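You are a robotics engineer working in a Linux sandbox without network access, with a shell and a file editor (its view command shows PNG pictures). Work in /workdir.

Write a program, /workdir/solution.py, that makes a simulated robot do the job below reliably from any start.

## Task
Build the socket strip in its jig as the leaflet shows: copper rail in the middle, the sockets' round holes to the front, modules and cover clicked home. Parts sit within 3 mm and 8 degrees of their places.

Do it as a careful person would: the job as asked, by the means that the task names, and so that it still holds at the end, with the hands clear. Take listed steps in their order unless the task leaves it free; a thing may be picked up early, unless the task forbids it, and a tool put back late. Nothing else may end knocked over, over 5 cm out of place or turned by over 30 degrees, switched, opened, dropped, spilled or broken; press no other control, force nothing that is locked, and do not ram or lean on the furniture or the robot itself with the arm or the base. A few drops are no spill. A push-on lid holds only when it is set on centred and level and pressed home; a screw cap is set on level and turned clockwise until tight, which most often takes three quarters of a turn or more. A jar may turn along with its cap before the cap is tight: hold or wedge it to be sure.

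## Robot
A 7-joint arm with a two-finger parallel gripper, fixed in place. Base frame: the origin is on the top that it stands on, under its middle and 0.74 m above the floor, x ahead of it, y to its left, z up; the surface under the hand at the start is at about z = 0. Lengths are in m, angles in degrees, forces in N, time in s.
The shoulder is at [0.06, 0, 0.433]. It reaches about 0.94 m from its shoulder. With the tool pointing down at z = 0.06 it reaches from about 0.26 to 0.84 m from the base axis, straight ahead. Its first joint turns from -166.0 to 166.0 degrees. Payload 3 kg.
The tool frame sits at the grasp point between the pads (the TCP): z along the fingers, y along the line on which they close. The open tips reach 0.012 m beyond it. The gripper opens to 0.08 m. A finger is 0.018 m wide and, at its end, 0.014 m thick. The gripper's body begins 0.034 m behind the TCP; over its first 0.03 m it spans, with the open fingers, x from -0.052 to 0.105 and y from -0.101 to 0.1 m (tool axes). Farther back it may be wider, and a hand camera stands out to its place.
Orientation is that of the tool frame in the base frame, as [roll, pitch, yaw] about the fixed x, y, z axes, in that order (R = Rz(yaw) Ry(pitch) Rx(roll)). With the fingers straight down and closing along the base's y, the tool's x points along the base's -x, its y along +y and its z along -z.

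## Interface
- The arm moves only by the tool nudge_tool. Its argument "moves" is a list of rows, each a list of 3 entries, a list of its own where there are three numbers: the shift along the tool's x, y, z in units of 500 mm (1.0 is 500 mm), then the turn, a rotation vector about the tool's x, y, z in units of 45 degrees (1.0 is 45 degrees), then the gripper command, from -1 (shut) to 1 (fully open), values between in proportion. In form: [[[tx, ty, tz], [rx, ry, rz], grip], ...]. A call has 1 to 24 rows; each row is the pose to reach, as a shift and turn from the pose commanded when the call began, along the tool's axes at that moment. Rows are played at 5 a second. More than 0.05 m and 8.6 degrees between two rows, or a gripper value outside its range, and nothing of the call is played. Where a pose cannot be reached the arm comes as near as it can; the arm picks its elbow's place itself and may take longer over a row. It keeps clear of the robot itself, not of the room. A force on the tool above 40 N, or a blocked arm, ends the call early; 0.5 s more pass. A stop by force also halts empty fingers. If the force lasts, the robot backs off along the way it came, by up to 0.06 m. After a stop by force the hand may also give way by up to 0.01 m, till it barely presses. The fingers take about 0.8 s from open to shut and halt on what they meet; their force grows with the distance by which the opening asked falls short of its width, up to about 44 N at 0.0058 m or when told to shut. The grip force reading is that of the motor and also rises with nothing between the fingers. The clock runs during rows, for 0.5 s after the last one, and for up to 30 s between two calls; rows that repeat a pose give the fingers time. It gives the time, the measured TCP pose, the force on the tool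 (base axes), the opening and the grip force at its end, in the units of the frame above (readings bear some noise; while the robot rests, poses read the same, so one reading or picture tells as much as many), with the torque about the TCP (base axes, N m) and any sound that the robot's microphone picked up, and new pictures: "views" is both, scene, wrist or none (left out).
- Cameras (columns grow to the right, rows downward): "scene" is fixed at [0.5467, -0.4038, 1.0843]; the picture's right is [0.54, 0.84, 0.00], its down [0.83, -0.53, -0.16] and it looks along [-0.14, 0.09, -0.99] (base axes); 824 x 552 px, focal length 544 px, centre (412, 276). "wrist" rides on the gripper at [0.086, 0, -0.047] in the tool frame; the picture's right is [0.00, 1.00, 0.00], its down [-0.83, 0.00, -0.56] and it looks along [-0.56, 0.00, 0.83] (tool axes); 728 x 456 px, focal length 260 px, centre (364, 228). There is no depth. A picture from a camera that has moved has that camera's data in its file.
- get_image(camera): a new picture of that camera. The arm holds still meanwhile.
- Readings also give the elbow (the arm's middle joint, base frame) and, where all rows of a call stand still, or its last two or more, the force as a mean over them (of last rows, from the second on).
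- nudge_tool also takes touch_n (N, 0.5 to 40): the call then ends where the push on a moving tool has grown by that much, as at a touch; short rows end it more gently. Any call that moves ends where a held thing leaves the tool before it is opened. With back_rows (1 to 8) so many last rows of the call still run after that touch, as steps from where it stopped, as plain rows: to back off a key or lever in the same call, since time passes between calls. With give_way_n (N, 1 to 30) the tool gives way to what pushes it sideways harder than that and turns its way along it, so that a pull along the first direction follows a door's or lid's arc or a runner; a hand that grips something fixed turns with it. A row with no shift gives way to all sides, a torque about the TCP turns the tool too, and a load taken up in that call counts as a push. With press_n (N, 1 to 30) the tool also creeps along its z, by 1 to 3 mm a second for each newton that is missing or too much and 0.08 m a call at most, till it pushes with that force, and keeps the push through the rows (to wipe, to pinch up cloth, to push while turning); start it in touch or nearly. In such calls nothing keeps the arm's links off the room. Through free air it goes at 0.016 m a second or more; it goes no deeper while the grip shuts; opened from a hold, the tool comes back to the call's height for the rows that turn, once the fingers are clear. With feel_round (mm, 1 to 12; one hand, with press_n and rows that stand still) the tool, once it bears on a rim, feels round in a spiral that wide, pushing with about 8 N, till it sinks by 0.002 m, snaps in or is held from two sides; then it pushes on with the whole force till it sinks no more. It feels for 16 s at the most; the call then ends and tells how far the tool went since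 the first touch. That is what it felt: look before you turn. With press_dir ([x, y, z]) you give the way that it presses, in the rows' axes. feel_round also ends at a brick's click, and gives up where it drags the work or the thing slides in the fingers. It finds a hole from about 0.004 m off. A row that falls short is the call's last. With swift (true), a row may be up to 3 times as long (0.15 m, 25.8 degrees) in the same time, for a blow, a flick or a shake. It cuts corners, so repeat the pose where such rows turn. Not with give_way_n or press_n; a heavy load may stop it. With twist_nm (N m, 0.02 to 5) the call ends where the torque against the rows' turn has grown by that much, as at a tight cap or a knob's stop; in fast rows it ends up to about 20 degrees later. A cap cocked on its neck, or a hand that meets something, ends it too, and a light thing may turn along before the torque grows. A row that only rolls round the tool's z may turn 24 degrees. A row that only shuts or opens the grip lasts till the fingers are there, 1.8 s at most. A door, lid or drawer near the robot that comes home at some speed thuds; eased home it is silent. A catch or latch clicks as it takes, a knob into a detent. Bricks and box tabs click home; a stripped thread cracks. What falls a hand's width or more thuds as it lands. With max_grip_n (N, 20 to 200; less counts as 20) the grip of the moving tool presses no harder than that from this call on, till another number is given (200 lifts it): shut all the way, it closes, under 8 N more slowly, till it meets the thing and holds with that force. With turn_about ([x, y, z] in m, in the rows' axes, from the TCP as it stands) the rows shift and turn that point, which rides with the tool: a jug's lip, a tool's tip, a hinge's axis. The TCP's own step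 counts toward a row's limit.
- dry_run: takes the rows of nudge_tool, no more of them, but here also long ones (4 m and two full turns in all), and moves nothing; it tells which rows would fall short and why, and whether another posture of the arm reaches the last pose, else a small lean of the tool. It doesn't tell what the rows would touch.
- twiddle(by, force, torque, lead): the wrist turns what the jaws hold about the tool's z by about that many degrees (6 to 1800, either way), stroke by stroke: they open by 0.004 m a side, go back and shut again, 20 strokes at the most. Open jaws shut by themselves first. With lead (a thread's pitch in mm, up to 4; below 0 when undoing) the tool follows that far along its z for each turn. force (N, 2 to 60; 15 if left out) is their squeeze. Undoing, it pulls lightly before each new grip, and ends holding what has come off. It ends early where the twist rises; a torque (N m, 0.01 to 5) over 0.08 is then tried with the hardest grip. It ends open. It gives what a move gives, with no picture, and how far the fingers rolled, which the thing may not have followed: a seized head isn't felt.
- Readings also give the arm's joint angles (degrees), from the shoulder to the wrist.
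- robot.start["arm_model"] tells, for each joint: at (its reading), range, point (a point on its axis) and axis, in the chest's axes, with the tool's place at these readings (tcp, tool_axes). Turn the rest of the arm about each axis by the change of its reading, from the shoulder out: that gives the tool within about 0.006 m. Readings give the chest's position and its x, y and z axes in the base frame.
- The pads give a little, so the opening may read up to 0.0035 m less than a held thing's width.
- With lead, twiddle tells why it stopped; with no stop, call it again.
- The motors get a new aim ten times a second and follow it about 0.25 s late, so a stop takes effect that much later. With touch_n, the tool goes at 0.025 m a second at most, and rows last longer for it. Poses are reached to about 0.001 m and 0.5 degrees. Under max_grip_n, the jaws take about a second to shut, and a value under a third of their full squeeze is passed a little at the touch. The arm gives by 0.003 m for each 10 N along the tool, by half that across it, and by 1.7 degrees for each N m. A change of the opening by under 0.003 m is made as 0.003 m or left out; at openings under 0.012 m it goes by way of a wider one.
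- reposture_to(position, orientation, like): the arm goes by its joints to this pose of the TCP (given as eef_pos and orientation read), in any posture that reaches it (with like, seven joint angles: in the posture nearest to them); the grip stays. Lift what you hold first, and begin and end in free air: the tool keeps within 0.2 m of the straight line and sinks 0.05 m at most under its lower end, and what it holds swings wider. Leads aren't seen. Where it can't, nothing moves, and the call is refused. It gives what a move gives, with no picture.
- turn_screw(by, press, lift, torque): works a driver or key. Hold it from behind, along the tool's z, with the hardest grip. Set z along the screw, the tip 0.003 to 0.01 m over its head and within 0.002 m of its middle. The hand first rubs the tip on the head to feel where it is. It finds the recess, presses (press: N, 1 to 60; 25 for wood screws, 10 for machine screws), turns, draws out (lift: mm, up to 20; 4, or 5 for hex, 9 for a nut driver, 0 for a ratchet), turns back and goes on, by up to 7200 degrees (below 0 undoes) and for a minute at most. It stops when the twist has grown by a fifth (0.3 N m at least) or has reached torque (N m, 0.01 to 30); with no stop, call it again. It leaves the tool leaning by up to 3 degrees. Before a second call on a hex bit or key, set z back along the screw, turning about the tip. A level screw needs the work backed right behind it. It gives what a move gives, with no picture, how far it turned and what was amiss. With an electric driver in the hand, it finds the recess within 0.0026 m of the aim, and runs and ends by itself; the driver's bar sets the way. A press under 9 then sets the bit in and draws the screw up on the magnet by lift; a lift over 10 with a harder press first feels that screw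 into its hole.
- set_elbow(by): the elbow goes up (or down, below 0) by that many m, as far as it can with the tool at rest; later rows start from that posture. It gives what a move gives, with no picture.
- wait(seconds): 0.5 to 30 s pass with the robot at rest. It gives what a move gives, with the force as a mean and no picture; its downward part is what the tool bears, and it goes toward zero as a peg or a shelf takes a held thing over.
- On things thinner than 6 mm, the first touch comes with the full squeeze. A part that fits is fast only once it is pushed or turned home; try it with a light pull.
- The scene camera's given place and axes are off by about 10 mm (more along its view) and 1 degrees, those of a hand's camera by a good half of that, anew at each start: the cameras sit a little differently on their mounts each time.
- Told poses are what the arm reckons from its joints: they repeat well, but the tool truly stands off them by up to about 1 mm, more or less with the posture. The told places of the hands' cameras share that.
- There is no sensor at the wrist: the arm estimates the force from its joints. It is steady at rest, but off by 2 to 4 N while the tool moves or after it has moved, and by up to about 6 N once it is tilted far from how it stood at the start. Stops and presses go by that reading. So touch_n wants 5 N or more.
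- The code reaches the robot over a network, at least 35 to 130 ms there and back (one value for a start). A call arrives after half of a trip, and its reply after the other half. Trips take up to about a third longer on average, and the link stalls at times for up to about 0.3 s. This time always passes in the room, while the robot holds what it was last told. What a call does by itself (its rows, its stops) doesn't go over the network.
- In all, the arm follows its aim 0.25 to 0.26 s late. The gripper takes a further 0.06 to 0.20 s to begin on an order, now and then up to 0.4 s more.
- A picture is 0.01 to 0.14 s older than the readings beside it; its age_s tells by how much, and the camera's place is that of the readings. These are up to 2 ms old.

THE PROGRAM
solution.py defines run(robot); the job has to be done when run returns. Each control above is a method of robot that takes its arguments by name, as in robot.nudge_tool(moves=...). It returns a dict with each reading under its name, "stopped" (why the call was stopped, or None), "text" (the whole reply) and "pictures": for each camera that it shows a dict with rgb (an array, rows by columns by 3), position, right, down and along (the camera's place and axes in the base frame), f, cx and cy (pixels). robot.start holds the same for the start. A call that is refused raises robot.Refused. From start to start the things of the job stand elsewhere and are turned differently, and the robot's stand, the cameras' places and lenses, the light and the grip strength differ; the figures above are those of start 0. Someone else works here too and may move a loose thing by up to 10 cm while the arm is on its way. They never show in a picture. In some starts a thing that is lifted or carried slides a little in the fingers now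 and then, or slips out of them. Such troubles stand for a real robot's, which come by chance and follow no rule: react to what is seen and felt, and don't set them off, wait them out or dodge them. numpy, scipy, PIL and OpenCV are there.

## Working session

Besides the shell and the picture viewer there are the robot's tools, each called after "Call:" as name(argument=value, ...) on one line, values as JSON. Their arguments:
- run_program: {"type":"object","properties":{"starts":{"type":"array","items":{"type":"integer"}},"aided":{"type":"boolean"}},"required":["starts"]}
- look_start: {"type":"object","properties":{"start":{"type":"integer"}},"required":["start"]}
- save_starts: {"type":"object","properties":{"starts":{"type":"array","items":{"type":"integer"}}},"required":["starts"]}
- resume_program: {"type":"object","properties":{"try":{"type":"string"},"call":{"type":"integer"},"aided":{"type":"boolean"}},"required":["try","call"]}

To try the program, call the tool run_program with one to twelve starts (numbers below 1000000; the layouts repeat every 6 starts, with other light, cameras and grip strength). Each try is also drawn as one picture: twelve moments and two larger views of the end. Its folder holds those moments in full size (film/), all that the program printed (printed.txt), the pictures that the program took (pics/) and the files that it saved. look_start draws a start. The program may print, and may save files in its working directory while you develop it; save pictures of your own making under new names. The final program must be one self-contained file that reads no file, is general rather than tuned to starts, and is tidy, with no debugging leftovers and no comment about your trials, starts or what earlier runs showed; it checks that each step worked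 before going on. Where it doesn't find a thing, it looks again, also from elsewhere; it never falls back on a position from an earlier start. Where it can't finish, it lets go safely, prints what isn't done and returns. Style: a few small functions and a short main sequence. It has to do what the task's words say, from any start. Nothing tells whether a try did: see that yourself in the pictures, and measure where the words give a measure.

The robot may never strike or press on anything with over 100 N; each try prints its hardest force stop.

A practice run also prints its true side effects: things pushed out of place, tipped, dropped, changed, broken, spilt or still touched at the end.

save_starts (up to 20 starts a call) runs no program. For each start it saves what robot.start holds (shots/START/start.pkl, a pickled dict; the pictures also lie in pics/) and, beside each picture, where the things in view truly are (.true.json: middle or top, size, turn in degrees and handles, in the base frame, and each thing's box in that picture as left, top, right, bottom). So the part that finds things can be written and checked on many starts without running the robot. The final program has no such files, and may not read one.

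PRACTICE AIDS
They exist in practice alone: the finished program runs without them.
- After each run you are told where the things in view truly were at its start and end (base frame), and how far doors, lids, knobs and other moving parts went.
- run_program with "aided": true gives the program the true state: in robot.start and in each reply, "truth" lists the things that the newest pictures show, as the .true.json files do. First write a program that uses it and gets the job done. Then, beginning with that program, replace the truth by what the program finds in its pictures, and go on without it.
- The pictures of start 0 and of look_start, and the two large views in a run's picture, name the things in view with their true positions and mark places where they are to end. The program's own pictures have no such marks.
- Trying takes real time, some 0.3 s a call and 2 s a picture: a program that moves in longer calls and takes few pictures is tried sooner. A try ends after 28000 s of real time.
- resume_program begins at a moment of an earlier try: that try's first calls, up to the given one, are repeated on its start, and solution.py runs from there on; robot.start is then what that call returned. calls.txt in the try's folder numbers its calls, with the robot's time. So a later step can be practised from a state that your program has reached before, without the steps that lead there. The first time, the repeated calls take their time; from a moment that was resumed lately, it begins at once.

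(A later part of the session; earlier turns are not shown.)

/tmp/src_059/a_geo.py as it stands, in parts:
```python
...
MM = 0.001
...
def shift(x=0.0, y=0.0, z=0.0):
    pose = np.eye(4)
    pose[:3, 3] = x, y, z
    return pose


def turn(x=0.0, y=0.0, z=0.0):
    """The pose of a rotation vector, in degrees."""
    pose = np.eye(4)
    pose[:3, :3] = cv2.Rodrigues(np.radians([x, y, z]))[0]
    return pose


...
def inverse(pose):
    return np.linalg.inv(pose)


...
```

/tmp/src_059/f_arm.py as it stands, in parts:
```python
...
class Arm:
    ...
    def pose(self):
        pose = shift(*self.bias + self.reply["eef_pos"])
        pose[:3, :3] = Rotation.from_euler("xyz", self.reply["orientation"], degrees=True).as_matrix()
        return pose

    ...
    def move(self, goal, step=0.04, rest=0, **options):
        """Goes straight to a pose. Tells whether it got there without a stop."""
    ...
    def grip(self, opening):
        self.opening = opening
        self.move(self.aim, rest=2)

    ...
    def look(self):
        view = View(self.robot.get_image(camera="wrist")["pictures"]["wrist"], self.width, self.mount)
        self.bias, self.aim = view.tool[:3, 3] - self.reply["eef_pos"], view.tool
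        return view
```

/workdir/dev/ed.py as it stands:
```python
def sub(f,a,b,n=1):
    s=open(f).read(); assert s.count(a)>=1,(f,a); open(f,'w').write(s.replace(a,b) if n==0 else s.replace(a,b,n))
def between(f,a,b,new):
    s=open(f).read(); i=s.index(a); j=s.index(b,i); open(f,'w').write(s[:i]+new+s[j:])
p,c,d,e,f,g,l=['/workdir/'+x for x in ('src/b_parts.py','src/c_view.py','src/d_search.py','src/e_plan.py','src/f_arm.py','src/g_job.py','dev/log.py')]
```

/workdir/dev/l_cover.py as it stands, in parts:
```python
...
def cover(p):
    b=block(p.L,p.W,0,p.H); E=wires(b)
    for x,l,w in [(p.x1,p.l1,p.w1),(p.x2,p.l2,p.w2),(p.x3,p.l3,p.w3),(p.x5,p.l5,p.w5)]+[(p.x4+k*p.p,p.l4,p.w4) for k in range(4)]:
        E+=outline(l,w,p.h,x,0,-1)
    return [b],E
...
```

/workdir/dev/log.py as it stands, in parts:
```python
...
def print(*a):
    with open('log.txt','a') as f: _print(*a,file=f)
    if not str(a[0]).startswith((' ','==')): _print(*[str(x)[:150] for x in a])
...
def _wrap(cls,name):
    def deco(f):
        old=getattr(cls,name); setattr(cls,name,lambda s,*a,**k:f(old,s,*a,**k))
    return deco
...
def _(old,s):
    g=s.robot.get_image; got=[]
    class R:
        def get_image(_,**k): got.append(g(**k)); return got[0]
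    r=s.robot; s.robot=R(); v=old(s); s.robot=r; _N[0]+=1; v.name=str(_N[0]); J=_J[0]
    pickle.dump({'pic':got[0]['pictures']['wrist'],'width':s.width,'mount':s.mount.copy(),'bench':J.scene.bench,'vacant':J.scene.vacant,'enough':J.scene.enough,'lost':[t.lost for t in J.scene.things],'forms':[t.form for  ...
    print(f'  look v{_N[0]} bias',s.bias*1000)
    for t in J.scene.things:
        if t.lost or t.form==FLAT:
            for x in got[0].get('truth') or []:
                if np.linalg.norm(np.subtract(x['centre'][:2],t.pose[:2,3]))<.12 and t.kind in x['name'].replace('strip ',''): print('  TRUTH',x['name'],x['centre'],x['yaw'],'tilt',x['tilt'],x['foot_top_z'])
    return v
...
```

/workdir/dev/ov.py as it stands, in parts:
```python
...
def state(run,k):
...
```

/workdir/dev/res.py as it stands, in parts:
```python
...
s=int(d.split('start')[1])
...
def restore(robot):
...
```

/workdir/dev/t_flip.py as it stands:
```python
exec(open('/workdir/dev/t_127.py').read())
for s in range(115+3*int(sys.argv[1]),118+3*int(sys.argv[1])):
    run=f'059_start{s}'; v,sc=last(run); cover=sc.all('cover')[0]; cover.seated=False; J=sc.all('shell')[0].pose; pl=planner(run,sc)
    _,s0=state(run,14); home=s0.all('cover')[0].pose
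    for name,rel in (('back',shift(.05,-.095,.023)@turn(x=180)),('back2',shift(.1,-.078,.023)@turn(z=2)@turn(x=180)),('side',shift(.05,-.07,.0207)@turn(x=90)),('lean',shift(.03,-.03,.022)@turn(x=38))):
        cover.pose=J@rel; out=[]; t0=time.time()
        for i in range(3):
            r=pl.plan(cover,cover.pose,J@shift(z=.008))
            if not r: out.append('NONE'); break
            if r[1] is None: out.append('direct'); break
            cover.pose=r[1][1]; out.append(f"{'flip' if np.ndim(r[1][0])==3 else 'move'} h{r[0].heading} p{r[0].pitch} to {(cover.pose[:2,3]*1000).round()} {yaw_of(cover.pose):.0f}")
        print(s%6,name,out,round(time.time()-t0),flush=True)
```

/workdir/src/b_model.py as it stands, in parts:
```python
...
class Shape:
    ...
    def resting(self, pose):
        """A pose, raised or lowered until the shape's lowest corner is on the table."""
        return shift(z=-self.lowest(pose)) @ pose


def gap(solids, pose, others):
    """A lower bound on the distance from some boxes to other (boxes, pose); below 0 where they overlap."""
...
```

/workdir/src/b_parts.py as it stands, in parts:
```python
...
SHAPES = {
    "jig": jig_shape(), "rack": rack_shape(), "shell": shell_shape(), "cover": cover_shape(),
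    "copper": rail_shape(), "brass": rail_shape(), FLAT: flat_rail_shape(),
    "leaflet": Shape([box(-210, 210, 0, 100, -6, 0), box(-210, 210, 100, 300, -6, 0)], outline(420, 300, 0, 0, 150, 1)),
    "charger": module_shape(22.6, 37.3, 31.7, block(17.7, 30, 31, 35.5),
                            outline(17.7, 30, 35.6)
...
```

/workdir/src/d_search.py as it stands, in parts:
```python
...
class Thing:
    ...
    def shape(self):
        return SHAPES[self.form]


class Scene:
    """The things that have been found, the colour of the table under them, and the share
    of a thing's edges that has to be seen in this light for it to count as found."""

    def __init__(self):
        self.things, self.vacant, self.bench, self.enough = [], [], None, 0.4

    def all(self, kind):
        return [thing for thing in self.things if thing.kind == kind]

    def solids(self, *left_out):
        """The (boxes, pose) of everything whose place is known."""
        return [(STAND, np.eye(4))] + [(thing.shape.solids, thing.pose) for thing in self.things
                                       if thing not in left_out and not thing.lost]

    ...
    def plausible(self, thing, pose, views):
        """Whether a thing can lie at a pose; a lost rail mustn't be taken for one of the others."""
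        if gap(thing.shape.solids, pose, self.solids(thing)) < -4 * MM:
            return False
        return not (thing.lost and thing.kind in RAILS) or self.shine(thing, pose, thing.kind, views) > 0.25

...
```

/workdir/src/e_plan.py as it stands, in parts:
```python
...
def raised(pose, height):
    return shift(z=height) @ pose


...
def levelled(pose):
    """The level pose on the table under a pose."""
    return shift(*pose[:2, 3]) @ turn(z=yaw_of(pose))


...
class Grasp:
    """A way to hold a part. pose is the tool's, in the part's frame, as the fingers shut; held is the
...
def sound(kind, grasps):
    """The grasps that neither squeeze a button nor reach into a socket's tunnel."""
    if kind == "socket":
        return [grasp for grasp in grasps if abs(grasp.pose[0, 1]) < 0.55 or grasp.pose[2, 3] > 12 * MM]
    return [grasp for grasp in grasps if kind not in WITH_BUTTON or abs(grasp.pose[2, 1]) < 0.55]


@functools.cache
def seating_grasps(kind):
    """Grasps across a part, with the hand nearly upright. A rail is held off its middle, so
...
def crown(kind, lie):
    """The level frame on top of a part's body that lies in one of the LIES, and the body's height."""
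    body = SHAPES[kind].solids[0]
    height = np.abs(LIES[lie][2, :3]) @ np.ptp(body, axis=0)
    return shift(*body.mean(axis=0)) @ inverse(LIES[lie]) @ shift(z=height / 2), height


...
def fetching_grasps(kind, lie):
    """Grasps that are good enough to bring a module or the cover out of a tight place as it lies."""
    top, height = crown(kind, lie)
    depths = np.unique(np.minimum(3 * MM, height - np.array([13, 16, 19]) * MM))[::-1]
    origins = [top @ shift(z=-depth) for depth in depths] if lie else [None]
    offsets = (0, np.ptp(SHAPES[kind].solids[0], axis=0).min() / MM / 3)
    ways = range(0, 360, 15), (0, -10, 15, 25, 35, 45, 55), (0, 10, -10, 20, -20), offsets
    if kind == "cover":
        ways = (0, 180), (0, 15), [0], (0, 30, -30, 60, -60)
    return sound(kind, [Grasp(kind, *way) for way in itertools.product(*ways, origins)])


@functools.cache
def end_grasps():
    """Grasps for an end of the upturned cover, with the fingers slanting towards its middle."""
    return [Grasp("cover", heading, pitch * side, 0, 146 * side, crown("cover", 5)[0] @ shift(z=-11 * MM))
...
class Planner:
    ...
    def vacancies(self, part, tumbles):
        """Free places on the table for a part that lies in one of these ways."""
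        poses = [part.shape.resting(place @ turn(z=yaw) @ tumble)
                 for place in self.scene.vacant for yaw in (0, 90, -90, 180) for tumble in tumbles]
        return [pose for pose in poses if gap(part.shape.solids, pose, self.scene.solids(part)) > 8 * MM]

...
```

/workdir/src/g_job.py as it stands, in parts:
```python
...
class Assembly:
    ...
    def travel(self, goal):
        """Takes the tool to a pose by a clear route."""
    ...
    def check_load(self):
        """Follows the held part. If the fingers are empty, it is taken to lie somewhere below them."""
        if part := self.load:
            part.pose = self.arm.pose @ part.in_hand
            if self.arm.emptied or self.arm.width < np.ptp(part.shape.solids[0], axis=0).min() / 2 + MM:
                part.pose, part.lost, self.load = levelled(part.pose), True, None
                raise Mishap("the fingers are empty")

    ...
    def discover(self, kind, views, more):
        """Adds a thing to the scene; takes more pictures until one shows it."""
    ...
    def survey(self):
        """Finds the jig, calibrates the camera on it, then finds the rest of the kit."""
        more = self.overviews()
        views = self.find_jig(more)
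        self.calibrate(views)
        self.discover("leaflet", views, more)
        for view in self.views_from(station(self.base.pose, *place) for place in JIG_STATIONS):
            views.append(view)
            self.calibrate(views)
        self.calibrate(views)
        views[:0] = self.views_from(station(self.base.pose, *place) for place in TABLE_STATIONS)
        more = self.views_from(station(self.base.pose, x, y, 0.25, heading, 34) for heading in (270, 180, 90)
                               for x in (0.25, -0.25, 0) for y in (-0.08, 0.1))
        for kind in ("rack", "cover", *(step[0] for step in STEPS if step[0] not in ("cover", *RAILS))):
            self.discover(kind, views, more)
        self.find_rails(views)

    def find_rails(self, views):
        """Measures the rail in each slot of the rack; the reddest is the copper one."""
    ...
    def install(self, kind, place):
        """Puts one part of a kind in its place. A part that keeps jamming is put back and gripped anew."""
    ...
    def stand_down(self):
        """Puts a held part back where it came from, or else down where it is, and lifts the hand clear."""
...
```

Call:
resume_program(try="060_start128", call=377, aided=true)

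```text
start 128: the program ran to its end; ended at 711 s after 82 calls; force stops 0; side effects: none; picture: runs/063_start128/film.png
truly, at the start (base frame, m): bottom shell middle [0.176, -0.364, 0.007], turned 2.0 degrees; brass rail middle [0.4, -0.13, 0.013], turned 0.0 degrees; copper rail middle [0.4, -0.1, 0.013], turned 0.0 degrees; brass rail middle [0.4, -0.16, 0.013], turned 0.0 degrees; cord boot middle [0.754, -0.121, 0.014], turned -6.0 degrees; socket module middle [0.13, -0.247, 0.018], turned -6.0 degrees; socket module middle [0.04, -0.205, 0.018], turned 8.0 degrees; socket module middle [0.256, -0.1, 0.018], turned 31.0 degrees; socket module middle [0.145, -0.152, 0.018], turned -6.0 degrees; switch module middle [0.684, -0.141, 0.019], turned 24.0 degrees; breaker module middle [0.759, -0.294, 0.02], turned 18.0 degrees; charger module middle [0.543, -0.143, 0.018], turned -8.0 degrees; surge module middle [0.658, -0.206, 0.018], turned -10.0 degrees; strip cover middle [0.609, -0.356, 0.016], turned 0.0 degrees; leaflet middle [0.421, 0.053, 0.133], turned 1.0 degrees
truly, at the end (base frame, m): bottom shell middle [0.409, -0.25, 0.015], turned 0.0 degrees; cord boot middle [0.234, -0.25, 0.026], turned 0.0 degrees; socket module middle [0.366, -0.25, 0.03], turned 0.0 degrees; socket module middle [0.458, -0.25, 0.03], turned 0.0 degrees; socket module middle [0.412, -0.25, 0.03], turned 0.0 degrees; socket module middle [0.504, -0.25, 0.03], turned 0.0 degrees; switch module middle [0.274, -0.249, 0.031], turned 0.0 degrees; breaker module middle [0.301, -0.25, 0.032], turned 0.0 degrees; charger module middle [0.548, -0.25, 0.03], turned 0.0 degrees; surge module middle [0.324, -0.25, 0.03], turned 0.0 degrees; strip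 cover middle [0.401, -0.25, 0.032], turned 0.0 degrees; leaflet middle [0.421, 0.053, 0.133], turned 1.0 degrees
!   refused it found no way there; nothing moved [-129.   17.   27.  154.   35.   20. -139.]
```

```bash
cd /workdir && cut -c1-170 runs/063*/log.txt | sed -n '/plan/,$p' | head -90
```

```text
  plan cover (453.3,-344.9,30.9) yaw 0.1 tilt 0.2 (180, 0, 0, 0) via (168.4,-364.0,30.0) yaw 2.1 tilt 0.0 2.5 66s
    swing [-41.  38.  -0. 128.  -0.  14. -41.]  off 2.0 z73 t608 F[0.7, -2.9, 0.8] w12.0 g0.0
    move grip [-0.1  0.1 -0.   0.  -0.   0. ] t610 F[0.7, -2.8, 0.9] w80.0 g0.2
  look v5 bias [ 0.9 -0.1  0.6]
  find cover [(0.8, 0.8)] (453.3,-344.8,30.9) yaw 0.1 tilt 0.2 [-0.  -0.2 -0.   0.   0.  -0. ] 2s
    move settle [-0.4 -0.4 -0.3  0.1 -0.3 -0.1] t613 F[1.0, -3.0, 1.2] w70.0 g0.0
    move settle [ 0.   0.2 -0.4  0.1 -0.3 -0.1] t614 F[0.7, -2.5, 0.5] w70.0 g0.0
    move take [-0.3  0.4 -0.4  0.1 -0.2 -0.1] t616 F[1.3, -0.2, 0.1] w70.0 g0.1
    move grip [-0.4  0.3 -0.6  0.1 -0.2 -0.2] t618 F[1.0, -0.7, 1.5] w57.6 g37.8
    move take [ 0.1  0.3  0.1  0.  -0.3 -0.1] t619 F[0.5, -2.4, -1.2] w57.6 g37.7
    swing [-73.  30.  -0. 153.   0.  -3. -76.]  off 7.0 z73 t621 F[1.8, -2.2, -0.4] w57.6 g37.6
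    move set_down [ 0.2  0.6  0.8  0.2  0.2 -0.3] t622 F[1.1, -1.6, -0.8] w57.6 g38.2
    move set_down [-0.9  0.5 -2.5  0.2 -0.1 -0.5] t624 F[3.4, -0.7, -1.3] w57.6 g37.4 stopped=stopped in row 3: the force on the tool changed by as much as was asked; the
    move grip [ 0.3 -0.2 -0.1  0.   0.1  0.2] t625 F[1.2, -1.3, 0.0] w69.6 g0.0
    move let_go [ 0.6 -0.   0.2  0.   0.1  0.2] t626 F[1.6, -1.3, -1.0] w69.6 g0.0
  plan cover (168.4,-364.0,30.0) yaw 2.1 tilt 0.0 (180, -20, 0, -146) via (-158.1,-376.0,-63.1) yaw -177.9 tilt 38.5 2.5 1s
    swing [-109.   32.   16.  152.   -2.    3.  -94.]  off 2.0 z65 t629 F[1.7, -2.1, 0.2] w69.6 g0.1
    swing [-143.   34.   33.  152.    3.    8. -119.]  off 4.0 z82 t631 F[1.6, -1.6, 1.7] w69.6 g0.1
    swing [-138.   37.   29.  150.   10.    6. -125.]  off 2.0 z62 t632 F[2.0, -0.5, 0.1] w69.6 g0.1
    move grip [-0.   0.1  0.   0.  -0.   0. ] t634 F[1.9, -0.5, -0.1] w79.6 g0.0
  look v6 bias [1.2 0.2 0.5]
  find cover [(0.72, 0.73)] (171.4,-363.5,30.0) yaw 2.5 tilt 0.0 [ 3.  -0.4 -0.  -0.   0.  -0.4] 2s
    move settle [ 0.6  0.6  0.1 -0.2  0.3 -0.1] t637 F[1.9, -0.3, -0.3] w69.6 g0.0
    move settle [-0.4  0.1  0.5 -0.2  0.3 -0.1] t638 F[1.8, -0.4, -0.3] w69.6 g0.0
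    move settle [-0.4  0.1  0.5 -0.2  0.3 -0.1] t639 F[1.7, -0.4, -0.3] w69.6 g0.0
    move settle [ 1.1 -0.1  0.2 -0.2  0.3 -0.1] t640 F[1.8, 0.0, -0.3] w69.6 g0.0
    move take [ 0.9  0.2  0.5 -0.2  0.3 -0.1] t642 F[2.2, -1.3, 1.6] w69.6 g0.1
    move grip [ 0.6  0.3  0.5 -0.2  0.3 -0.1] t644 F[6.1, -0.9, 7.6] w57.8 g38.4
    move take [ 0.6  0.1  0.5 -0.2  0.5 -0.1] t645 F[1.8, -1.7, -0.6] w57.8 g38.2
    swing [-130.   17.   28.  154.   34.   20. -138.]  off 1.0 z141 t650 F[1.5, -1.4, -1.6] w57.8 g38.6
!   refused it found no way there; nothing moved [-129.   17.   27.  154.   35.   20. -139.]
    swing [-127.   15.   25.  153.   39.   27. -125.]  off 3.0 z146 t652 F[2.1, -2.3, -1.1] w57.8 g38.3
    swing [-125.   13.   22.  153.   42.   34. -111.]  off 2.0 z154 t653 F[2.5, -1.7, -0.6] w57.8 g38.4
    swing [-123.   12.   20.  153.   46.   41.  -97.]  off 1.0 z166 t654 F[1.8, -0.5, 0.0] w57.8 g37.6
    swing [-121.   10.   18.  153.   49.   48.  -82.]  off 3.0 z181 t655 F[3.0, -1.8, -0.4] w57.8 g38.2
    swing [-119.    8.   15.  153.   53.   55.  -68.]  off 2.0 z198 t656 F[3.5, -0.7, -1.0] w57.8 g38.3
    swing [-116.    7.   13.  152.   56.   62.  -54.]  off 0.0 z219 t658 F[3.7, -1.7, -0.5] w57.8 g37.9
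    swing [-114.    5.   10.  152.   60.   69.  -40.]  off 2.0 z245 t659 F[3.0, -1.3, -1.4] w57.8 g38.0
    swing [-112.    4.    8.  152.   63.   76.  -26.]  off 3.0 z272 t660 F[3.0, -0.9, -1.0] w57.8 g38.0
    swing [-110.    2.    6.  152.   67.   83.  -11.]  off 5.0 z304 t661 F[3.0, -0.4, -1.3] w57.8 g38.1
    swing [-108.    0.    3.  152.   70.   90.    3.]  off 7.0 z338 t662 F[2.7, 0.0, -0.4] w57.8 g38.0
    swing [-106.   -1.    1.  151.   74.   96.   17.]  off 8.0 z375 t663 F[3.0, -1.0, -0.7] w57.8 g38.0
    swing [-104.   -3.   -2.  151.   77.  103.   31.]  off 10.0 z414 t665 F[4.0, 0.0, -1.2] w57.8 g37.7
    swing [-104.   -3.   -2.  151.   77.  103.   31.]  off 10.0 z414 t665 F[4.0, 0.0, -1.2] w57.8 g37.7
    swing [-111.   11.    6.  149.   75.  100.   20.]  off 1.0 z334 t666 F[3.5, -0.8, 0.0] w57.8 g38.1
    move set_down [ 0.2 -0.5 -0.2  0.1  0.4  0. ] t667 F[2.2, -0.2, 1.1] w57.8 g38.1
    move set_down [ 0.7 -0.5 -0.6  0.1  0.8  0.1] t668 F[4.6, 0.4, 1.0] w57.8 g37.8
    move set_down [ 0.5 -0.1 -0.6  0.1  0.4 -0.1] t669 F[3.8, -0.3, -0.2] w57.8 g37.1
    move set_down [ 0.5 -0.3 -1.2  0.   0.4  0. ] t671 F[2.6, 0.0, 3.3] w57.8 g37.7
    move set_down [ 0.3  0.2 -0.8  0.1  0.3 -0.1] t672 F[4.0, -0.3, 1.6] w57.8 g38.2
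    move set_down [ 0.1 -0.8 -1.7 -0.3  0.1 -0. ] t673 F[3.1, -1.6, 1.3] w57.8 g38.0
    move set_down [-0.6 -0.3 -1.3 -0.1  0.3  0.1] t674 F[1.9, -1.3, 1.9] w57.8 g37.7
    move set_down [-0.4 -0.7 -1.7 -0.2  0.   0.1] t676 F[0.9, -0.2, 1.1] w57.8 g38.2
    move set_down [-0.3 -0.3 -1.2 -0.2  0.3  0.2] t677 F[2.2, -1.1, 0.4] w57.8 g38.4
    move set_down [-0.7 -0.3 -1.6 -0.2  0.4  0.2] t678 F[1.4, -1.5, 1.9] w57.8 g38.0
    move grip [-1.  -0.3 -0.8  0.  -0.1  0.3] t679 F[2.5, -0.8, 0.6] w69.7 g0.0
    move let_go [-0.   0.1 -0.9  0.  -0.1  0.3] t680 F[1.9, -1.5, 0.0] w69.7 g0.0
  plan cover (108.5,-366.2,0.0) yaw 2.1 tilt 0.0 (180, 0, 0, 0)  2.5 0s
    swing [-82.  29.  -0. 155.   0.  -4. -85.]  off 5.0 z74 t684 F[0.0, -1.5, 0.3] w69.7 g0.0
    move grip [ 0.1  0.   0.1 -0.1 -0.   0.1] t685 F[-0.1, -1.5, 0.3] w79.8 g0.1
  look v7 bias [ 0.9 -0.   0.3]
  find cover [(0.83, 0.83)] (106.6,-366.9,0.0) yaw 1.8 tilt 0.0 [-1.9 -0.6 -0.   0.  -0.  -0.3] 2s
    move settle [ 0.5 -0.   0.8 -0.2  0.  -0.3] t688 F[1.3, -1.8, 0.3] w69.7 g0.0
    move take [ 0.7 -0.1  0.2 -0.2  0.  -0.3] t690 F[1.1, -1.6, 0.1] w69.7 g0.1
    move grip [1.1 0.2 0.2 0.2 0.3 0.1] t692 F[-1.4, -1.5, -0.1] w57.8 g37.1
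    move take [1.1 0.4 0.  0.2 0.2 0.1] t693 F[2.1, -1.8, -0.7] w57.8 g38.4
    swing [-60.  27.  -1. 152.  -3.   1. -58.]  off 2.0 z89 t695 F[1.0, -1.7, -0.9] w57.8 g37.8
    swing [-36.  24.  -0. 148.  -0.   7. -36.]  off 0.0 z110 t697 F[0.8, -1.4, 0.8] w57.8 g38.0
    swing [-36.  28.  -0. 147.  -0.   5. -36.]  off 0.0 z89 t698 F[1.2, -1.1, -0.6] w57.8 g37.6
  look v8 bias [0.9 0.1 0.3]
  load [ 0.3 -0.1  0.4  0.1 -0.2  0. ] 0.58 [(0.58, [0.3, -0.1, 0.4, 0.1, -0.2, -0.0])]
  base [-0.  0.  0.  0.  0.  0.] 0.0
    move settle [ 0.1  0.2 -0.3  0.2  0.1  0.3] t699 F[1.3, -1.6, -0.4] w57.8 g37.8
    move push_home [-0.6  0.4 -0.6  0.2 -0.1  0.2] t701 F[0.8, -0.9, 0.7] w57.8 g37.9
    move push_home [-0.6  0.3 -1.7  0.1 -0.4  0.2] t702 F[-1.1, -0.2, 6.5] w57.8 g37.6
    move push_home [-0.7  0.2 -3.6  0.1 -0.4  0.2] t703 F[-2.2, 0.4, 9.4] w57.8 g37.6
    move push_home [-0.8  0.2 -5.6  0.1 -0.3  0.2] t704 F[-4.4, 0.9, 15.1] w57.8 g38.0
    move push_home [-0.8  0.1 -7.5  0.1 -0.3  0.2] t705 F[-4.8, 2.8, 20.9] w57.8 g37.7
    move push_home [ 0.   0.4 -8.6  0.1 -0.2  0.2] t705 F[-4.4, 4.4, 24.4] w57.8 g38.0 heard=snap
    move grip [ 0.   0.8 -8.6  0.1 -0.1  0.3] t708 F[0.9, -1.4, 0.9] w69.7 g0.0
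    move let_go [-0.1  0.5 -0.3  0.1 -0.2  0.3] t709 F[1.5, -2.3, 0.0] w69.7 g0.0
  look v9 bias [1.6 0.2 0.3]
  base [-0.  0.  0.  0.  0.  0.] 0.0
  sits cover [ 0.2  0.9  0.8 -0.   0.1 -0.2] 0.8
    move stand_down [-0.2 -0.5 -0.4 -0.1 -0.  -0. ] t710 F[1.1, -1.2, -0.7] w69.7 g0.0
```

```bash
cd /workdir && sed -n '/def survey/,/def find_rails/p' src/g_job.py && python - <<'E'
exec(open('dev/ed.py').read())
sub(d,'''    """The things that have been found, the colour of the table under them, and the share
    of a thing's edges that has to be seen in this light for it to count as found."""

    def __init__(self):
        self.things, self.vacant, self.bench, self.enough = [], [], None, 0.4''','''    """The things that have been found, the colour of the table under them, and the share of a thing's edges that
    has to be seen in this light for it to count as found. vacant lists places for small parts, lane for the cover."""

    def __init__(self):
        self.things, self.vacant, self.lane, self.bench, self.enough = [], [], [], None, 0.4''')
sub(e,'''        poses = [part.shape.resting(place @ turn(z=yaw) @ tumble)
                 for place in self.scene.vacant for yaw in (0, 90, -90, 180) for tumble in tumbles]
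''','''        places, yaws = (self.scene.lane, (0, 180)) if part.kind == "cover" else (self.scene.vacant, (0, 90, -90, 180))
        poses = [part.shape.resting(place @ turn(z=yaw) @ tumble)
                 for place in places for yaw in yaws for tumble in tumbles]
''')
sub(g,'''            self.discover(kind, views, more)
''','''            self.discover(kind, views, more)
        ends = (self.scene.all(kind)[0].pose for kind in ("cover", "shell"))
        self.scene.lane = [levelled(pose) for pose in np.linspace(*ends, 9)]
''')
sub('/workdir/dev/t_flip.py',"home=s0.all('cover')[0].pose","sc.lane=[levelled(x) for x in np.linspace(s0.all('cover')[0].pose,s0.all('shell')[0].pose,9)]")
sub('/workdir/dev/t_flip.py',"state(run,14)","state(run,12)")
E
export OMP_NUM_THREADS=1; (timeout 400 python dev/t_flip.py 0 > /tmp/f0.txt 2>&1 &); timeout 400 python dev/t_flip.py 1; sleep 15; cat /tmp/f0.txt
```

```text
    def survey(self):
        """Finds the jig, calibrates the camera on it, then finds the rest of the kit."""
        more = self.overviews()
        views = self.find_jig(more)
        self.calibrate(views)
        self.discover("leaflet", views, more)
        for view in self.views_from(station(self.base.pose, *place) for place in JIG_STATIONS):
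            views.append(view)
            self.calibrate(views)
        self.calibrate(views)
        views[:0] = self.views_from(station(self.base.pose, *place) for place in TABLE_STATIONS)
        more = self.views_from(station(self.base.pose, x, y, 0.25, heading, 34) for heading in (270, 180, 90)
                               for x in (0.25, -0.25, 0) for y in (-0.08, 0.1))
        for kind in ("rack", "cover", *(step[0] for step in STEPS if step[0] not in ("cover", *RAILS))):
            self.discover(kind, views, more)
        self.find_rails(views)

    def find_rails(self, views):
4 back ['move h180 p0 to [ 707. -311.] 8', 'flip h180 p-20 to [ 262. -301.] 173', 'direct'] 8
4 back2 ['flip h0 p-20 to [ 262. -301.] -7', 'direct'] 2
4 side ['move h180 p0 to [ 707. -311.] 8', 'direct'] 0
4 lean ['direct'] 0
5 back ['move h180 p0 to [ 237. -371.] -172', 'flip h0 p-20 to [ 434. -375.] 6', 'direct'] 14
5 back2 ['NONE'] 1
5 side ['move h180 p0 to [ 385. -374.] -173', 'direct'] 4
5 lean ['direct'] 0
0 back ['move h180 p0 to [ 695. -314.] 6', 'flip h180 p-20 to [ 437. -330.] -179', 'direct'] 5
0 back2 ['flip h0 p-20 to [ 437. -330.] 1', 'direct'] 2
0 side ['move h180 p0 to [ 334. -336.] 178', 'direct'] 3
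0 lean ['direct'] 0
1 back ['move h180 p0 to [ 343. -267.] 90', 'flip h180 p-20 to [ 343. -267.] 90', 'direct'] 1
1 back2 ['NONE'] 0
1 side ['move h180 p0 to [ 343. -267.] -90', 'direct'] 0
1 lean ['direct'] 0
2 back ['move h180 p0 to [ 387. -360.] 1', 'flip h180 p-20 to [ 387. -360.] -179', 'direct'] 12
2 back2 ['NONE'] 1
2 side ['move h180 p0 to [ 332. -361.] -179', 'direct'] 2
2 lean ['direct'] 0
3 back ['move h180 p0 to [ 704. -316.] 4', 'flip h180 p-20 to [ 445. -321.] -177', 'direct'] 5
3 back2 ['flip h0 p-20 to [ 445. -321.] 3', 'direct'] 2
3 side ['move h180 p0 to [ 704. -316.] 4', 'direct'] 0
3 lean ['direct'] 0
```

```bash
cd /workdir && python - <<'E'
exec(open('dev/ed.py').read())
between(e,'''    top, height = crown(kind, lie)
''','''@functools.cache
def end_grasps''','''    top, height = crown(kind, lie)
    if kind == "cover":
        ways = (0, 180), (0, 15), (0, 8, -8), (0, 50, -50, 100, -100, 145, -145)
        depths = [2 * MM, -2 * MM]
    else:
        offsets = 0, np.ptp(SHAPES[kind].solids[0], axis=0).min() / MM / 3
        ways = range(0, 360, 15), (0, -10, 15, 25, 35, 45, 55), (0, 10, -10, 20, -20), offsets
        depths = np.unique(np.minimum(3 * MM, height - np.array([13, 16, 19]) * MM))[::-1]
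    origins = [top @ shift(z=-depth) for depth in depths] if lie else [None]
    return sound(kind, [Grasp(kind, *way) for way in itertools.product(*ways, origins)])


''')
sub(e,"ways = (0, 180), (0, 15), (0, 8, -8), (0, 50","ways = (0, 180), (0, 15), [0], (0, 50")
sub('/workdir/dev/t_flip.py',"('back',shift(.05,-.095,.023)@turn(x=180)),","('back3',shift(.02,-.077,.023)@turn(x=180)),")
sub('/workdir/dev/t_flip.py',"('side',shift(.05,-.07,.0207)@turn(x=90)),('lean',shift(.03,-.03,.022)@turn(x=38))","('side',shift(.05,-.048,.0207)@turn(x=90)),('lean',shift(.03,-.035,.022)@turn(x=47))")
sub('/workdir/dev/t_flip.py',"p{r[0].pitch}","p{r[0].pitch} {(r[0].pose[:3,3]*1000).round()}")
E
export OMP_NUM_THREADS=1; (timeout 400 python dev/t_flip.py 0 > /tmp/f0.txt 2>&1 &); timeout 400 python dev/t_flip.py 1; sleep 15; cat /tmp/f0.txt
```

```text
4 back3 ['NONE'] 0
4 back2 ['flip h0 p-20 [146.   0.  11.] to [ 262. -301.] -7', 'direct'] 2
4 side ['move h180 p0 [ 0. 31. 15.] to [ 707. -311.] 8', 'direct'] 0
4 lean ['move h180 p15 [145.  31.  15.] to [ 651. -310.] 7', 'direct'] 1
5 back3 ['NONE'] 0
5 back2 ['move h180 p0 [100.   0.   2.] to [ 336. -373.] -173', 'flip h0 p-20 [146.   0.  11.] to [ 434. -375.] 6', 'direct'] 12
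5 side ['move h180 p0 [ 0. 31. 15.] to [ 385. -374.] -173', 'direct'] 4
5 lean ['move h180 p15 [145.  31.  15.] to [ 631. -378.] 5', 'direct'] 1
0 back3 ['NONE'] 0
0 back2 ['flip h0 p-20 [146.   0.  11.] to [ 437. -330.] 1', 'direct'] 2
0 side ['move h180 p0 [ 0. 31. 15.] to [ 334. -336.] 178', 'direct'] 3
0 lean ['move h180 p15 [145.  27.  15.] to [ 643. -317.] 5', 'direct'] 1
1 back3 ['NONE'] 0
1 back2 ['move h180 p0 [100.   0.   2.] to [ 343. -267.] 90', 'flip h180 p-20 [-146.   -0.   11.] to [ 343. -267.] 90', 'direct'] 2
1 side ['move h180 p0 [ 0. 31. 15.] to [ 343. -267.] -90', 'direct'] 0
1 lean ['move h180 p0 [145.  31.  15.] to [ 343. -267.] -90', 'direct'] 1
2 back3 ['NONE'] 0
2 back2 ['move h180 p0 [100.   0.   2.] to [ 387. -360.] 1', 'flip h180 p-20 [-146.   -0.   11.] to [ 387. -360.] -179', 'direct'] 13
2 side ['move h180 p0 [ 0. 31. 15.] to [ 332. -361.] -179', 'direct'] 2
2 lean ['move h180 p15 [145.  31.  15.] to [ 608. -356.] -0', 'direct'] 1
3 back3 ['NONE'] 0
3 back2 ['flip h0 p-20 [146.   0.  11.] to [ 445. -321.] 3', 'direct'] 2
3 side ['move h180 p0 [ 0. 31. 15.] to [ 704. -316.] 4', 'direct'] 0
3 lean ['move h180 p15 [145.  27.  15.] to [ 652. -317.] 4', 'direct'] 1
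```

```bash
cd /workdir && python - <<'E'
exec(open('dev/ed.py').read())
sub(e,"ways = (0, 180), (0, 15), [0], (0, 50","ways = (0, 180), (0, 15), (0, 10, -10), (0, 50")
sub(d,"if gap(thing.shape.solids, pose, self.solids(thing)) < -4 * MM:","if gap(thing.shape.walls[:4 if thing.kind == \"cover\" else None], pose, self.solids(thing)) < -4 * MM:")
sub(l,"'vacant':J.scene.vacant,","'vacant':J.scene.vacant,'lane':J.scene.lane,")
E
cat > /tmp/body7.py <<'E'

DROPS=[(25,-12),(45,-22),(65,-32),(85,-43),(8,-4)]
@_wrap(Assembly,'insert')
def _(old,s,part,grasp,place,nudge):
    if part.kind=='cover' and DROPS:
        x,y=DROPS.pop(0); print('DROP',x,y)
        s.travel(s.base.pose@shift(x*MM,y*MM,.061)@turn(z=1.5)@inverse(part.in_hand))
        s.arm.grip(s.arm.width+.016); s.arm.move(raised(s.arm.aim,.04)); s.arm.grip(0); s.arm.emptied=True; s.check_load()
    old(s,part,grasp,place,nudge)
def run(robot):
    job=restore(robot); job.arm.opening=job.arm.width; job.arm.look()
    job.scene.lane=[levelled(x) for x in np.linspace(job.scene.all('cover')[0].pose,job.scene.vacant[0],9)]
    try: job.install('cover',shift(z=.008))
    except Failure as e: print('Stopped',e)
    job.stand_down()
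E
grep -n "== cover" -A6 runs/061_start128/log.txt | cut -c1-100; python dev/res.py 061_start128 60 /tmp/body7.py
```

```text
547:== cover real 1079s
548-  plan cover (610.3,-356.5,0.0) yaw -0.4 tilt 0.0 (180, 0, 0, 0)  2.5 0s
549-    swing [-53.  21.  -0. 166.   0.  -7. -53.]  off 4.0 z101 t619 F[0.8, -1.1, -0.9] w34.0 g0.1
550-    swing [-33.  51.  -0.  98.  -0.  31. -33.]  off 0.0 z73 t622 F[2.0, -1.1, 1.2] w34.0 g0.1
551-    move grip [ 0.1 -0.3 -0.2  0.1 -0.1  0. ] t623 F[2.0, -1.2, 1.3] w79.4 g0.1
552-  look v60 bias [1.2 0.2 0.4]
553-  find cover [(0.81, 0.81)] (610.6,-356.2,0.0) yaw -0.5 tilt 0.0 [ 0.3  0.3  0.   0.  -0.  -0.1]
try 061_start128 call 408
```

Call:
resume_program(try="061_start128", call=408, aided=true)

```text
start 128: the program ran to its end; ended at 1901 s after 566 calls; force stops 6, the hardest at 42 N; side effects: none; picture: runs/064_start128/film.png
truly, at the start (base frame, m): bottom shell middle [0.176, -0.364, 0.007], turned 2.0 degrees; brass rail middle [0.4, -0.13, 0.013], turned 0.0 degrees; copper rail middle [0.4, -0.1, 0.013], turned 0.0 degrees; brass rail middle [0.4, -0.16, 0.013], turned 0.0 degrees; cord boot middle [0.754, -0.121, 0.014], turned -6.0 degrees; socket module middle [0.13, -0.247, 0.018], turned -6.0 degrees; socket module middle [0.04, -0.205, 0.018], turned 8.0 degrees; socket module middle [0.256, -0.1, 0.018], turned 31.0 degrees; socket module middle [0.145, -0.152, 0.018], turned -6.0 degrees; switch module middle [0.684, -0.141, 0.019], turned 24.0 degrees; breaker module middle [0.759, -0.294, 0.02], turned 18.0 degrees; charger module middle [0.543, -0.143, 0.018], turned -8.0 degrees; surge module middle [0.658, -0.206, 0.018], turned -10.0 degrees; strip cover middle [0.609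, -0.356, 0.016], turned 0.0 degrees; leaflet middle [0.421, 0.053, 0.133], turned 1.0 degrees
truly, at the end (base frame, m): bottom shell middle [0.409, -0.242, 0.02], turned 3.0 degrees; brass rail middle [0.435, -0.256, 0.022], turned 3.0 degrees; copper rail middle [0.434, -0.241, 0.024], turned 3.0 degrees; brass rail middle [0.433, -0.226, 0.025], turned 3.0 degrees; cord boot middle [0.175, -0.301, 0.011], turned -52.0 degrees; socket module middle [0.366, -0.246, 0.034], turned 3.0 degrees; socket module middle [0.457, -0.241, 0.035], turned 2.0 degrees; socket module middle [0.412, -0.243, 0.035], turned 3.0 degrees; socket module middle [0.504, -0.238, 0.036], turned 3.0 degrees; switch module middle [0.275, -0.251, 0.035], turned 3.0 degrees; breaker module middle [0.301, -0.249, 0.037], turned 3.0 degrees; charger module middle [0.548, -0.236, 0.037], turned 3.0 degrees; surge module middle [0.324, -0.248, 0.034], turned 3.0 degrees; strip cover middle [0.335, -0.37, 0.016], turned 179.0 degrees; leaflet middle [0.421, 0.053, 0.133], turned 1.0 degrees
DROP 25 -12
cover: the fingers are empty
cover: the fingers are empty
cover: the fingers are empty
DROP 45 -22
cover: the fingers are empty
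cover: the fingers are empty
DROP 65 -32
cover: the fingers are empty
DROP 85 -43
cover: the fingers are empty
cover: the fingers are empty
DROP 8 -4
cover: the fingers are empty
cover: the fingers are empty
cover: the fingers are empty
cover: it didn't go in
cover: it didn't go in
cover: it didn't go in
cover: it didn't go in
cover: it didn't go in
cover: it didn't go in
cover: it didn't go in
cover: it didn't go in
cover: it didn't go in
cover: it didn't go in
Stopped the cover couldn't be put in
```

```bash
cd /workdir && grep -v "^    move\|^    swing\|look v" runs/064*/log.txt | cut -c1-170 | head -90
```

```text
== cover real 842s
  plan cover (610.3,-356.5,0.0) yaw -0.4 tilt 0.0 (180, 0, 0, 0)  2.5 0s
  find cover [(0.83, 0.83)] (610.6,-356.3,0.0) yaw -0.5 tilt 0.0 [ 0.3  0.2  0.   0.  -0.  -0. ] 2s
DROP 25 -12
cover: the fingers are empty
  TRUTH strip cover [0.429, -0.344, 0.016] -1.0 tilt 180 [0.0, 0.031]
  TRUTH strip cover [0.429, -0.344, 0.016] -1.0 tilt 180 [0.0, 0.031]
  TRUTH strip cover [0.429, -0.344, 0.016] -1.0 tilt 180 [0.0, 0.031]
  NORECOVER cover [0.48] (426.9,-262.8,0.0) yaw 1.6 tilt 0.0 56s
  TRUTH strip cover [0.429, -0.344, 0.016] -1.0 tilt 180 [0.0, 0.031]
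  NORECOVER cover [0.42] (426.9,-262.8,0.0) yaw 1.6 tilt 0.0 70s
  TRUTH strip cover [0.429, -0.344, 0.016] -1.0 tilt 180 [0.0, 0.031]
  recover cover [0.75] (430.1,-344.2,31.1) yaw -1.0 tilt 0.5 77s
  hunted cover (430.1,-344.2,31.1) yaw -1.0 tilt 0.5 False [0.1, 0.75, 0.29]
  plan cover (430.1,-344.2,31.1) yaw -1.0 tilt 0.5 (180, 0, 0, 0) via (389.4,-360.2,30.0) yaw 0.8 tilt 0.0 2.5 301s
  find cover [(0.78, 0.78)] (430.1,-343.9,31.1) yaw -0.9 tilt 0.5 [-0.  -0.3  0.   0.  -0.  -0. ] 2s
  plan cover (389.4,-360.2,30.0) yaw 0.8 tilt 0.0 (180, -20, 0, -146) via (656.0,-356.3,-63.1) yaw 0.8 tilt 38.5 2.5 5s
  find cover [(0.74, 0.74)] (390.9,-361.0,30.0) yaw 0.8 tilt 0.0 [ 1.6  0.8 -0.   0.   0.   0. ] 2s
cover: the fingers are empty
  recover cover [0.77] (351.7,-359.8,0.2) yaw 174.1 tilt 0.1 52s
  hunted cover (351.7,-359.8,0.2) yaw 174.1 tilt 0.1 False [0.14, 0.39, 0.77]
  plan cover (351.7,-359.8,0.2) yaw 174.1 tilt 0.1 (180, 0, 0, 0)  2.5 77s
  find cover [(0.86, 0.86)] (352.0,-360.2,0.2) yaw 174.0 tilt 0.1 [-0.3  0.4  0.  -0.   0.  -0.1] 2s
cover: the fingers are empty
  TRUTH strip cover [0.35, -0.36, 0.016] 174.0 tilt 0 [0.0, 0.031]
  TRUTH strip cover [0.35, -0.36, 0.016] 174.0 tilt 0 [0.0, 0.031]
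  TRUTH strip cover [0.35, -0.36, 0.016] 174.0 tilt 0 [0.0, 0.031]
  recover cover [0.84] (351.2,-359.3,-0.1) yaw 173.8 tilt 0.9 57s
  hunted cover (351.2,-359.3,-0.1) yaw 173.8 tilt 0.9 False [0.36, 0.84, 0.34]
  plan cover (351.2,-359.3,-0.1) yaw 173.8 tilt 0.9 (180, 0, 0, 0)  2.5 79s
  find cover [(0.85, 0.85)] (351.0,-359.8,0.0) yaw 173.8 tilt 0.0 [ 0.2  0.5  0.1  0.9  0.  -0. ] 2s
DROP 45 -22
cover: the fingers are empty
  TRUTH strip cover [0.442, -0.337, 0.016] 0.0 tilt 180 [0.0, 0.031]
  TRUTH strip cover [0.442, -0.337, 0.016] 0.0 tilt 180 [0.0, 0.031]
  TRUTH strip cover [0.442, -0.337, 0.016] 0.0 tilt 180 [0.0, 0.031]
  recover cover [0.73] (442.6,-337.6,31.0) yaw -0.2 tilt 1.6 58s
  hunted cover (442.6,-337.6,31.0) yaw -0.2 tilt 1.6 False [0.2, 0.73, 0.33]
  plan cover (442.6,-337.6,31.0) yaw -0.2 tilt 1.6 (180, 0, 0, 0) via (389.4,-360.2,30.0) yaw 0.8 tilt 0.0 2.5 82s
  find cover [(0.76, 0.76)] (442.5,-337.6,31.0) yaw -0.2 tilt 1.6 [-0.1 -0.1  0.   0.   0.   0. ] 2s
  plan cover (389.4,-360.2,30.0) yaw 0.8 tilt 0.0 (180, -20, 0, -146) via (656.0,-356.3,-63.1) yaw 0.8 tilt 38.5 2.5 4s
  find cover [(0.71, 0.72)] (392.2,-360.3,30.0) yaw 1.2 tilt 0.0 [ 2.8  0.1 -0.   0.   0.  -0.4] 2s
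cover: the fingers are empty
  recover cover [0.85] (374.0,-357.3,-0.1) yaw -179.3 tilt 0.1 50s
  hunted cover (374.0,-357.3,-0.1) yaw -179.3 tilt 0.1 False [0.26, 0.38, 0.85]
  plan cover (374.0,-357.3,-0.1) yaw -179.3 tilt 0.1 (180, 15, 0, 0)  2.5 71s
  find cover [(0.89, 0.89)] (373.8,-357.6,0.0) yaw -179.2 tilt 0.0 [ 0.3  0.3  0.1 -0.  -0.   0. ] 2s
DROP 65 -32
cover: the fingers are empty
  TRUTH strip cover [0.47, -0.379, 0.016] 1.0 tilt 180 [0.0, 0.031]
  TRUTH strip cover [0.47, -0.379, 0.016] 1.0 tilt 180 [0.0, 0.031]
  TRUTH strip cover [0.47, -0.379, 0.016] 1.0 tilt 180 [0.0, 0.031]
  recover cover [0.77] (470.4,-379.3,31.0) yaw 1.2 tilt 0.3 54s
  hunted cover (470.4,-379.3,31.0) yaw 1.2 tilt 0.3 False [0.21, 0.77, 0.27]
  plan cover (470.4,-379.3,31.0) yaw 1.2 tilt 0.3 (180, -20, 0, -146) via (656.0,-356.3,-63.1) yaw 0.8 tilt 38.5 2.5 75s
  find cover [(0.79, 0.79)] (471.5,-379.1,31.0) yaw 1.3 tilt 0.3 [ 1.1 -0.2  0.   0.   0.  -0. ] 2s
  plan cover (389.4,-360.2,0.0) yaw -179.2 tilt 0.0 (180, 15, 0, 30)  2.5 2s
  find cover [(0.86, 0.86)] (388.8,-360.3,-0.0) yaw -179.4 tilt 0.0 [ 0.6  0.1 -0.  -0.  -0.  -0.2] 2s
DROP 85 -43
cover: the fingers are empty
  TRUTH strip cover [0.491, -0.362, 0.016] 0.0 tilt 180 [0.0, 0.031]
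  TRUTH strip cover [0.491, -0.362, 0.016] 0.0 tilt 180 [0.0, 0.031]
  TRUTH strip cover [0.491, -0.362, 0.016] 0.0 tilt 180 [0.0, 0.031]
  recover cover [0.74] (491.5,-362.6,31.0) yaw -0.3 tilt 0.6 57s
  hunted cover (491.5,-362.6,31.0) yaw -0.3 tilt 0.6 False [0.12, 0.74, 0.32]
  plan cover (491.5,-362.6,31.0) yaw -0.3 tilt 0.6 (180, 0, 0, 0) via (389.4,-360.2,30.0) yaw 0.8 tilt 0.0 2.5 82s
  find cover [(0.78, 0.78)] (491.4,-362.5,31.0) yaw -0.3 tilt 0.6 [-0.1 -0.2  0.   0.  -0.  -0. ] 2s
  plan cover (389.4,-360.2,30.0) yaw 0.8 tilt 0.0 (180, -20, 0, -146) via (656.0,-356.3,-63.1) yaw 0.8 tilt 38.5 2.5 4s
  find cover [(0.76, 0.76)] (391.4,-360.2,30.0) yaw 0.8 tilt 0.0 [ 2.1 -0.  -0.   0.   0.   0. ] 2s
cover: the fingers are empty
  recover cover [0.83] (357.7,-356.8,0.1) yaw 176.5 tilt 0.2 52s
  hunted cover (357.7,-356.8,0.1) yaw 176.5 tilt 0.2 False [0.22, 0.38, 0.83]
  plan cover (357.7,-356.8,0.1) yaw 176.5 tilt 0.2 (180, 0, 0, 0)  2.5 73s
  find cover [(0.86, 0.86)] (357.4,-356.9,0.0) yaw 176.5 tilt 0.0 [ 0.3  0.2 -0.1 -0.1 -0.1 -0. ] 2s
DROP 8 -4
cover: the fingers are empty
  TRUTH strip cover [0.407, -0.334, 0.016] 0.0 tilt 180 [0.0, 0.031]
  TRUTH strip cover [0.407, -0.334, 0.016] 0.0 tilt 180 [0.0, 0.031]
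  TRUTH strip cover [0.407, -0.334, 0.016] 0.0 tilt 180 [0.0, 0.031]
  recover cover [0.77] (407.9,-335.0,30.7) yaw 0.4 tilt 0.6 58s
  hunted cover (407.9,-335.0,30.7) yaw 0.4 tilt 0.6 False [0.18, 0.77, 0.3]
  plan cover (407.9,-335.0,30.7) yaw 0.4 tilt 0.6 (180, 0, 0, 0) via (389.4,-360.2,30.0) yaw 0.8 tilt 0.0 2.5 83s
  find cover [(0.78, 0.78)] (408.1,-334.7,30.7) yaw 0.4 tilt 0.6 [ 0.1 -0.3  0.   0.  -0.  -0. ] 2s
  plan cover (389.4,-360.2,30.0) yaw 0.8 tilt 0.0 (180, -20, 0, -146) via (656.0,-356.3,-63.1) yaw 0.8 tilt 38.5 2.5 5s
  find cover [(0.76, 0.76)] (391.3,-360.8,30.0) yaw 1.0 tilt 0.0 [ 1.9  0.6 -0.   0.   0.  -0.2] 3s
cover: the fingers are empty
  TRUTH strip cover [0.385, -0.361, 0.016] 1.0 tilt 180 [0.0, 0.031]
  TRUTH strip cover [0.385, -0.361, 0.016] 1.0 tilt 180 [0.0, 0.031]
  TRUTH strip cover [0.385, -0.361, 0.016] 1.0 tilt 180 [0.0, 0.031]
  recover cover [0.76] (385.4,-361.6,30.9) yaw 0.9 tilt 1.2 58s
```

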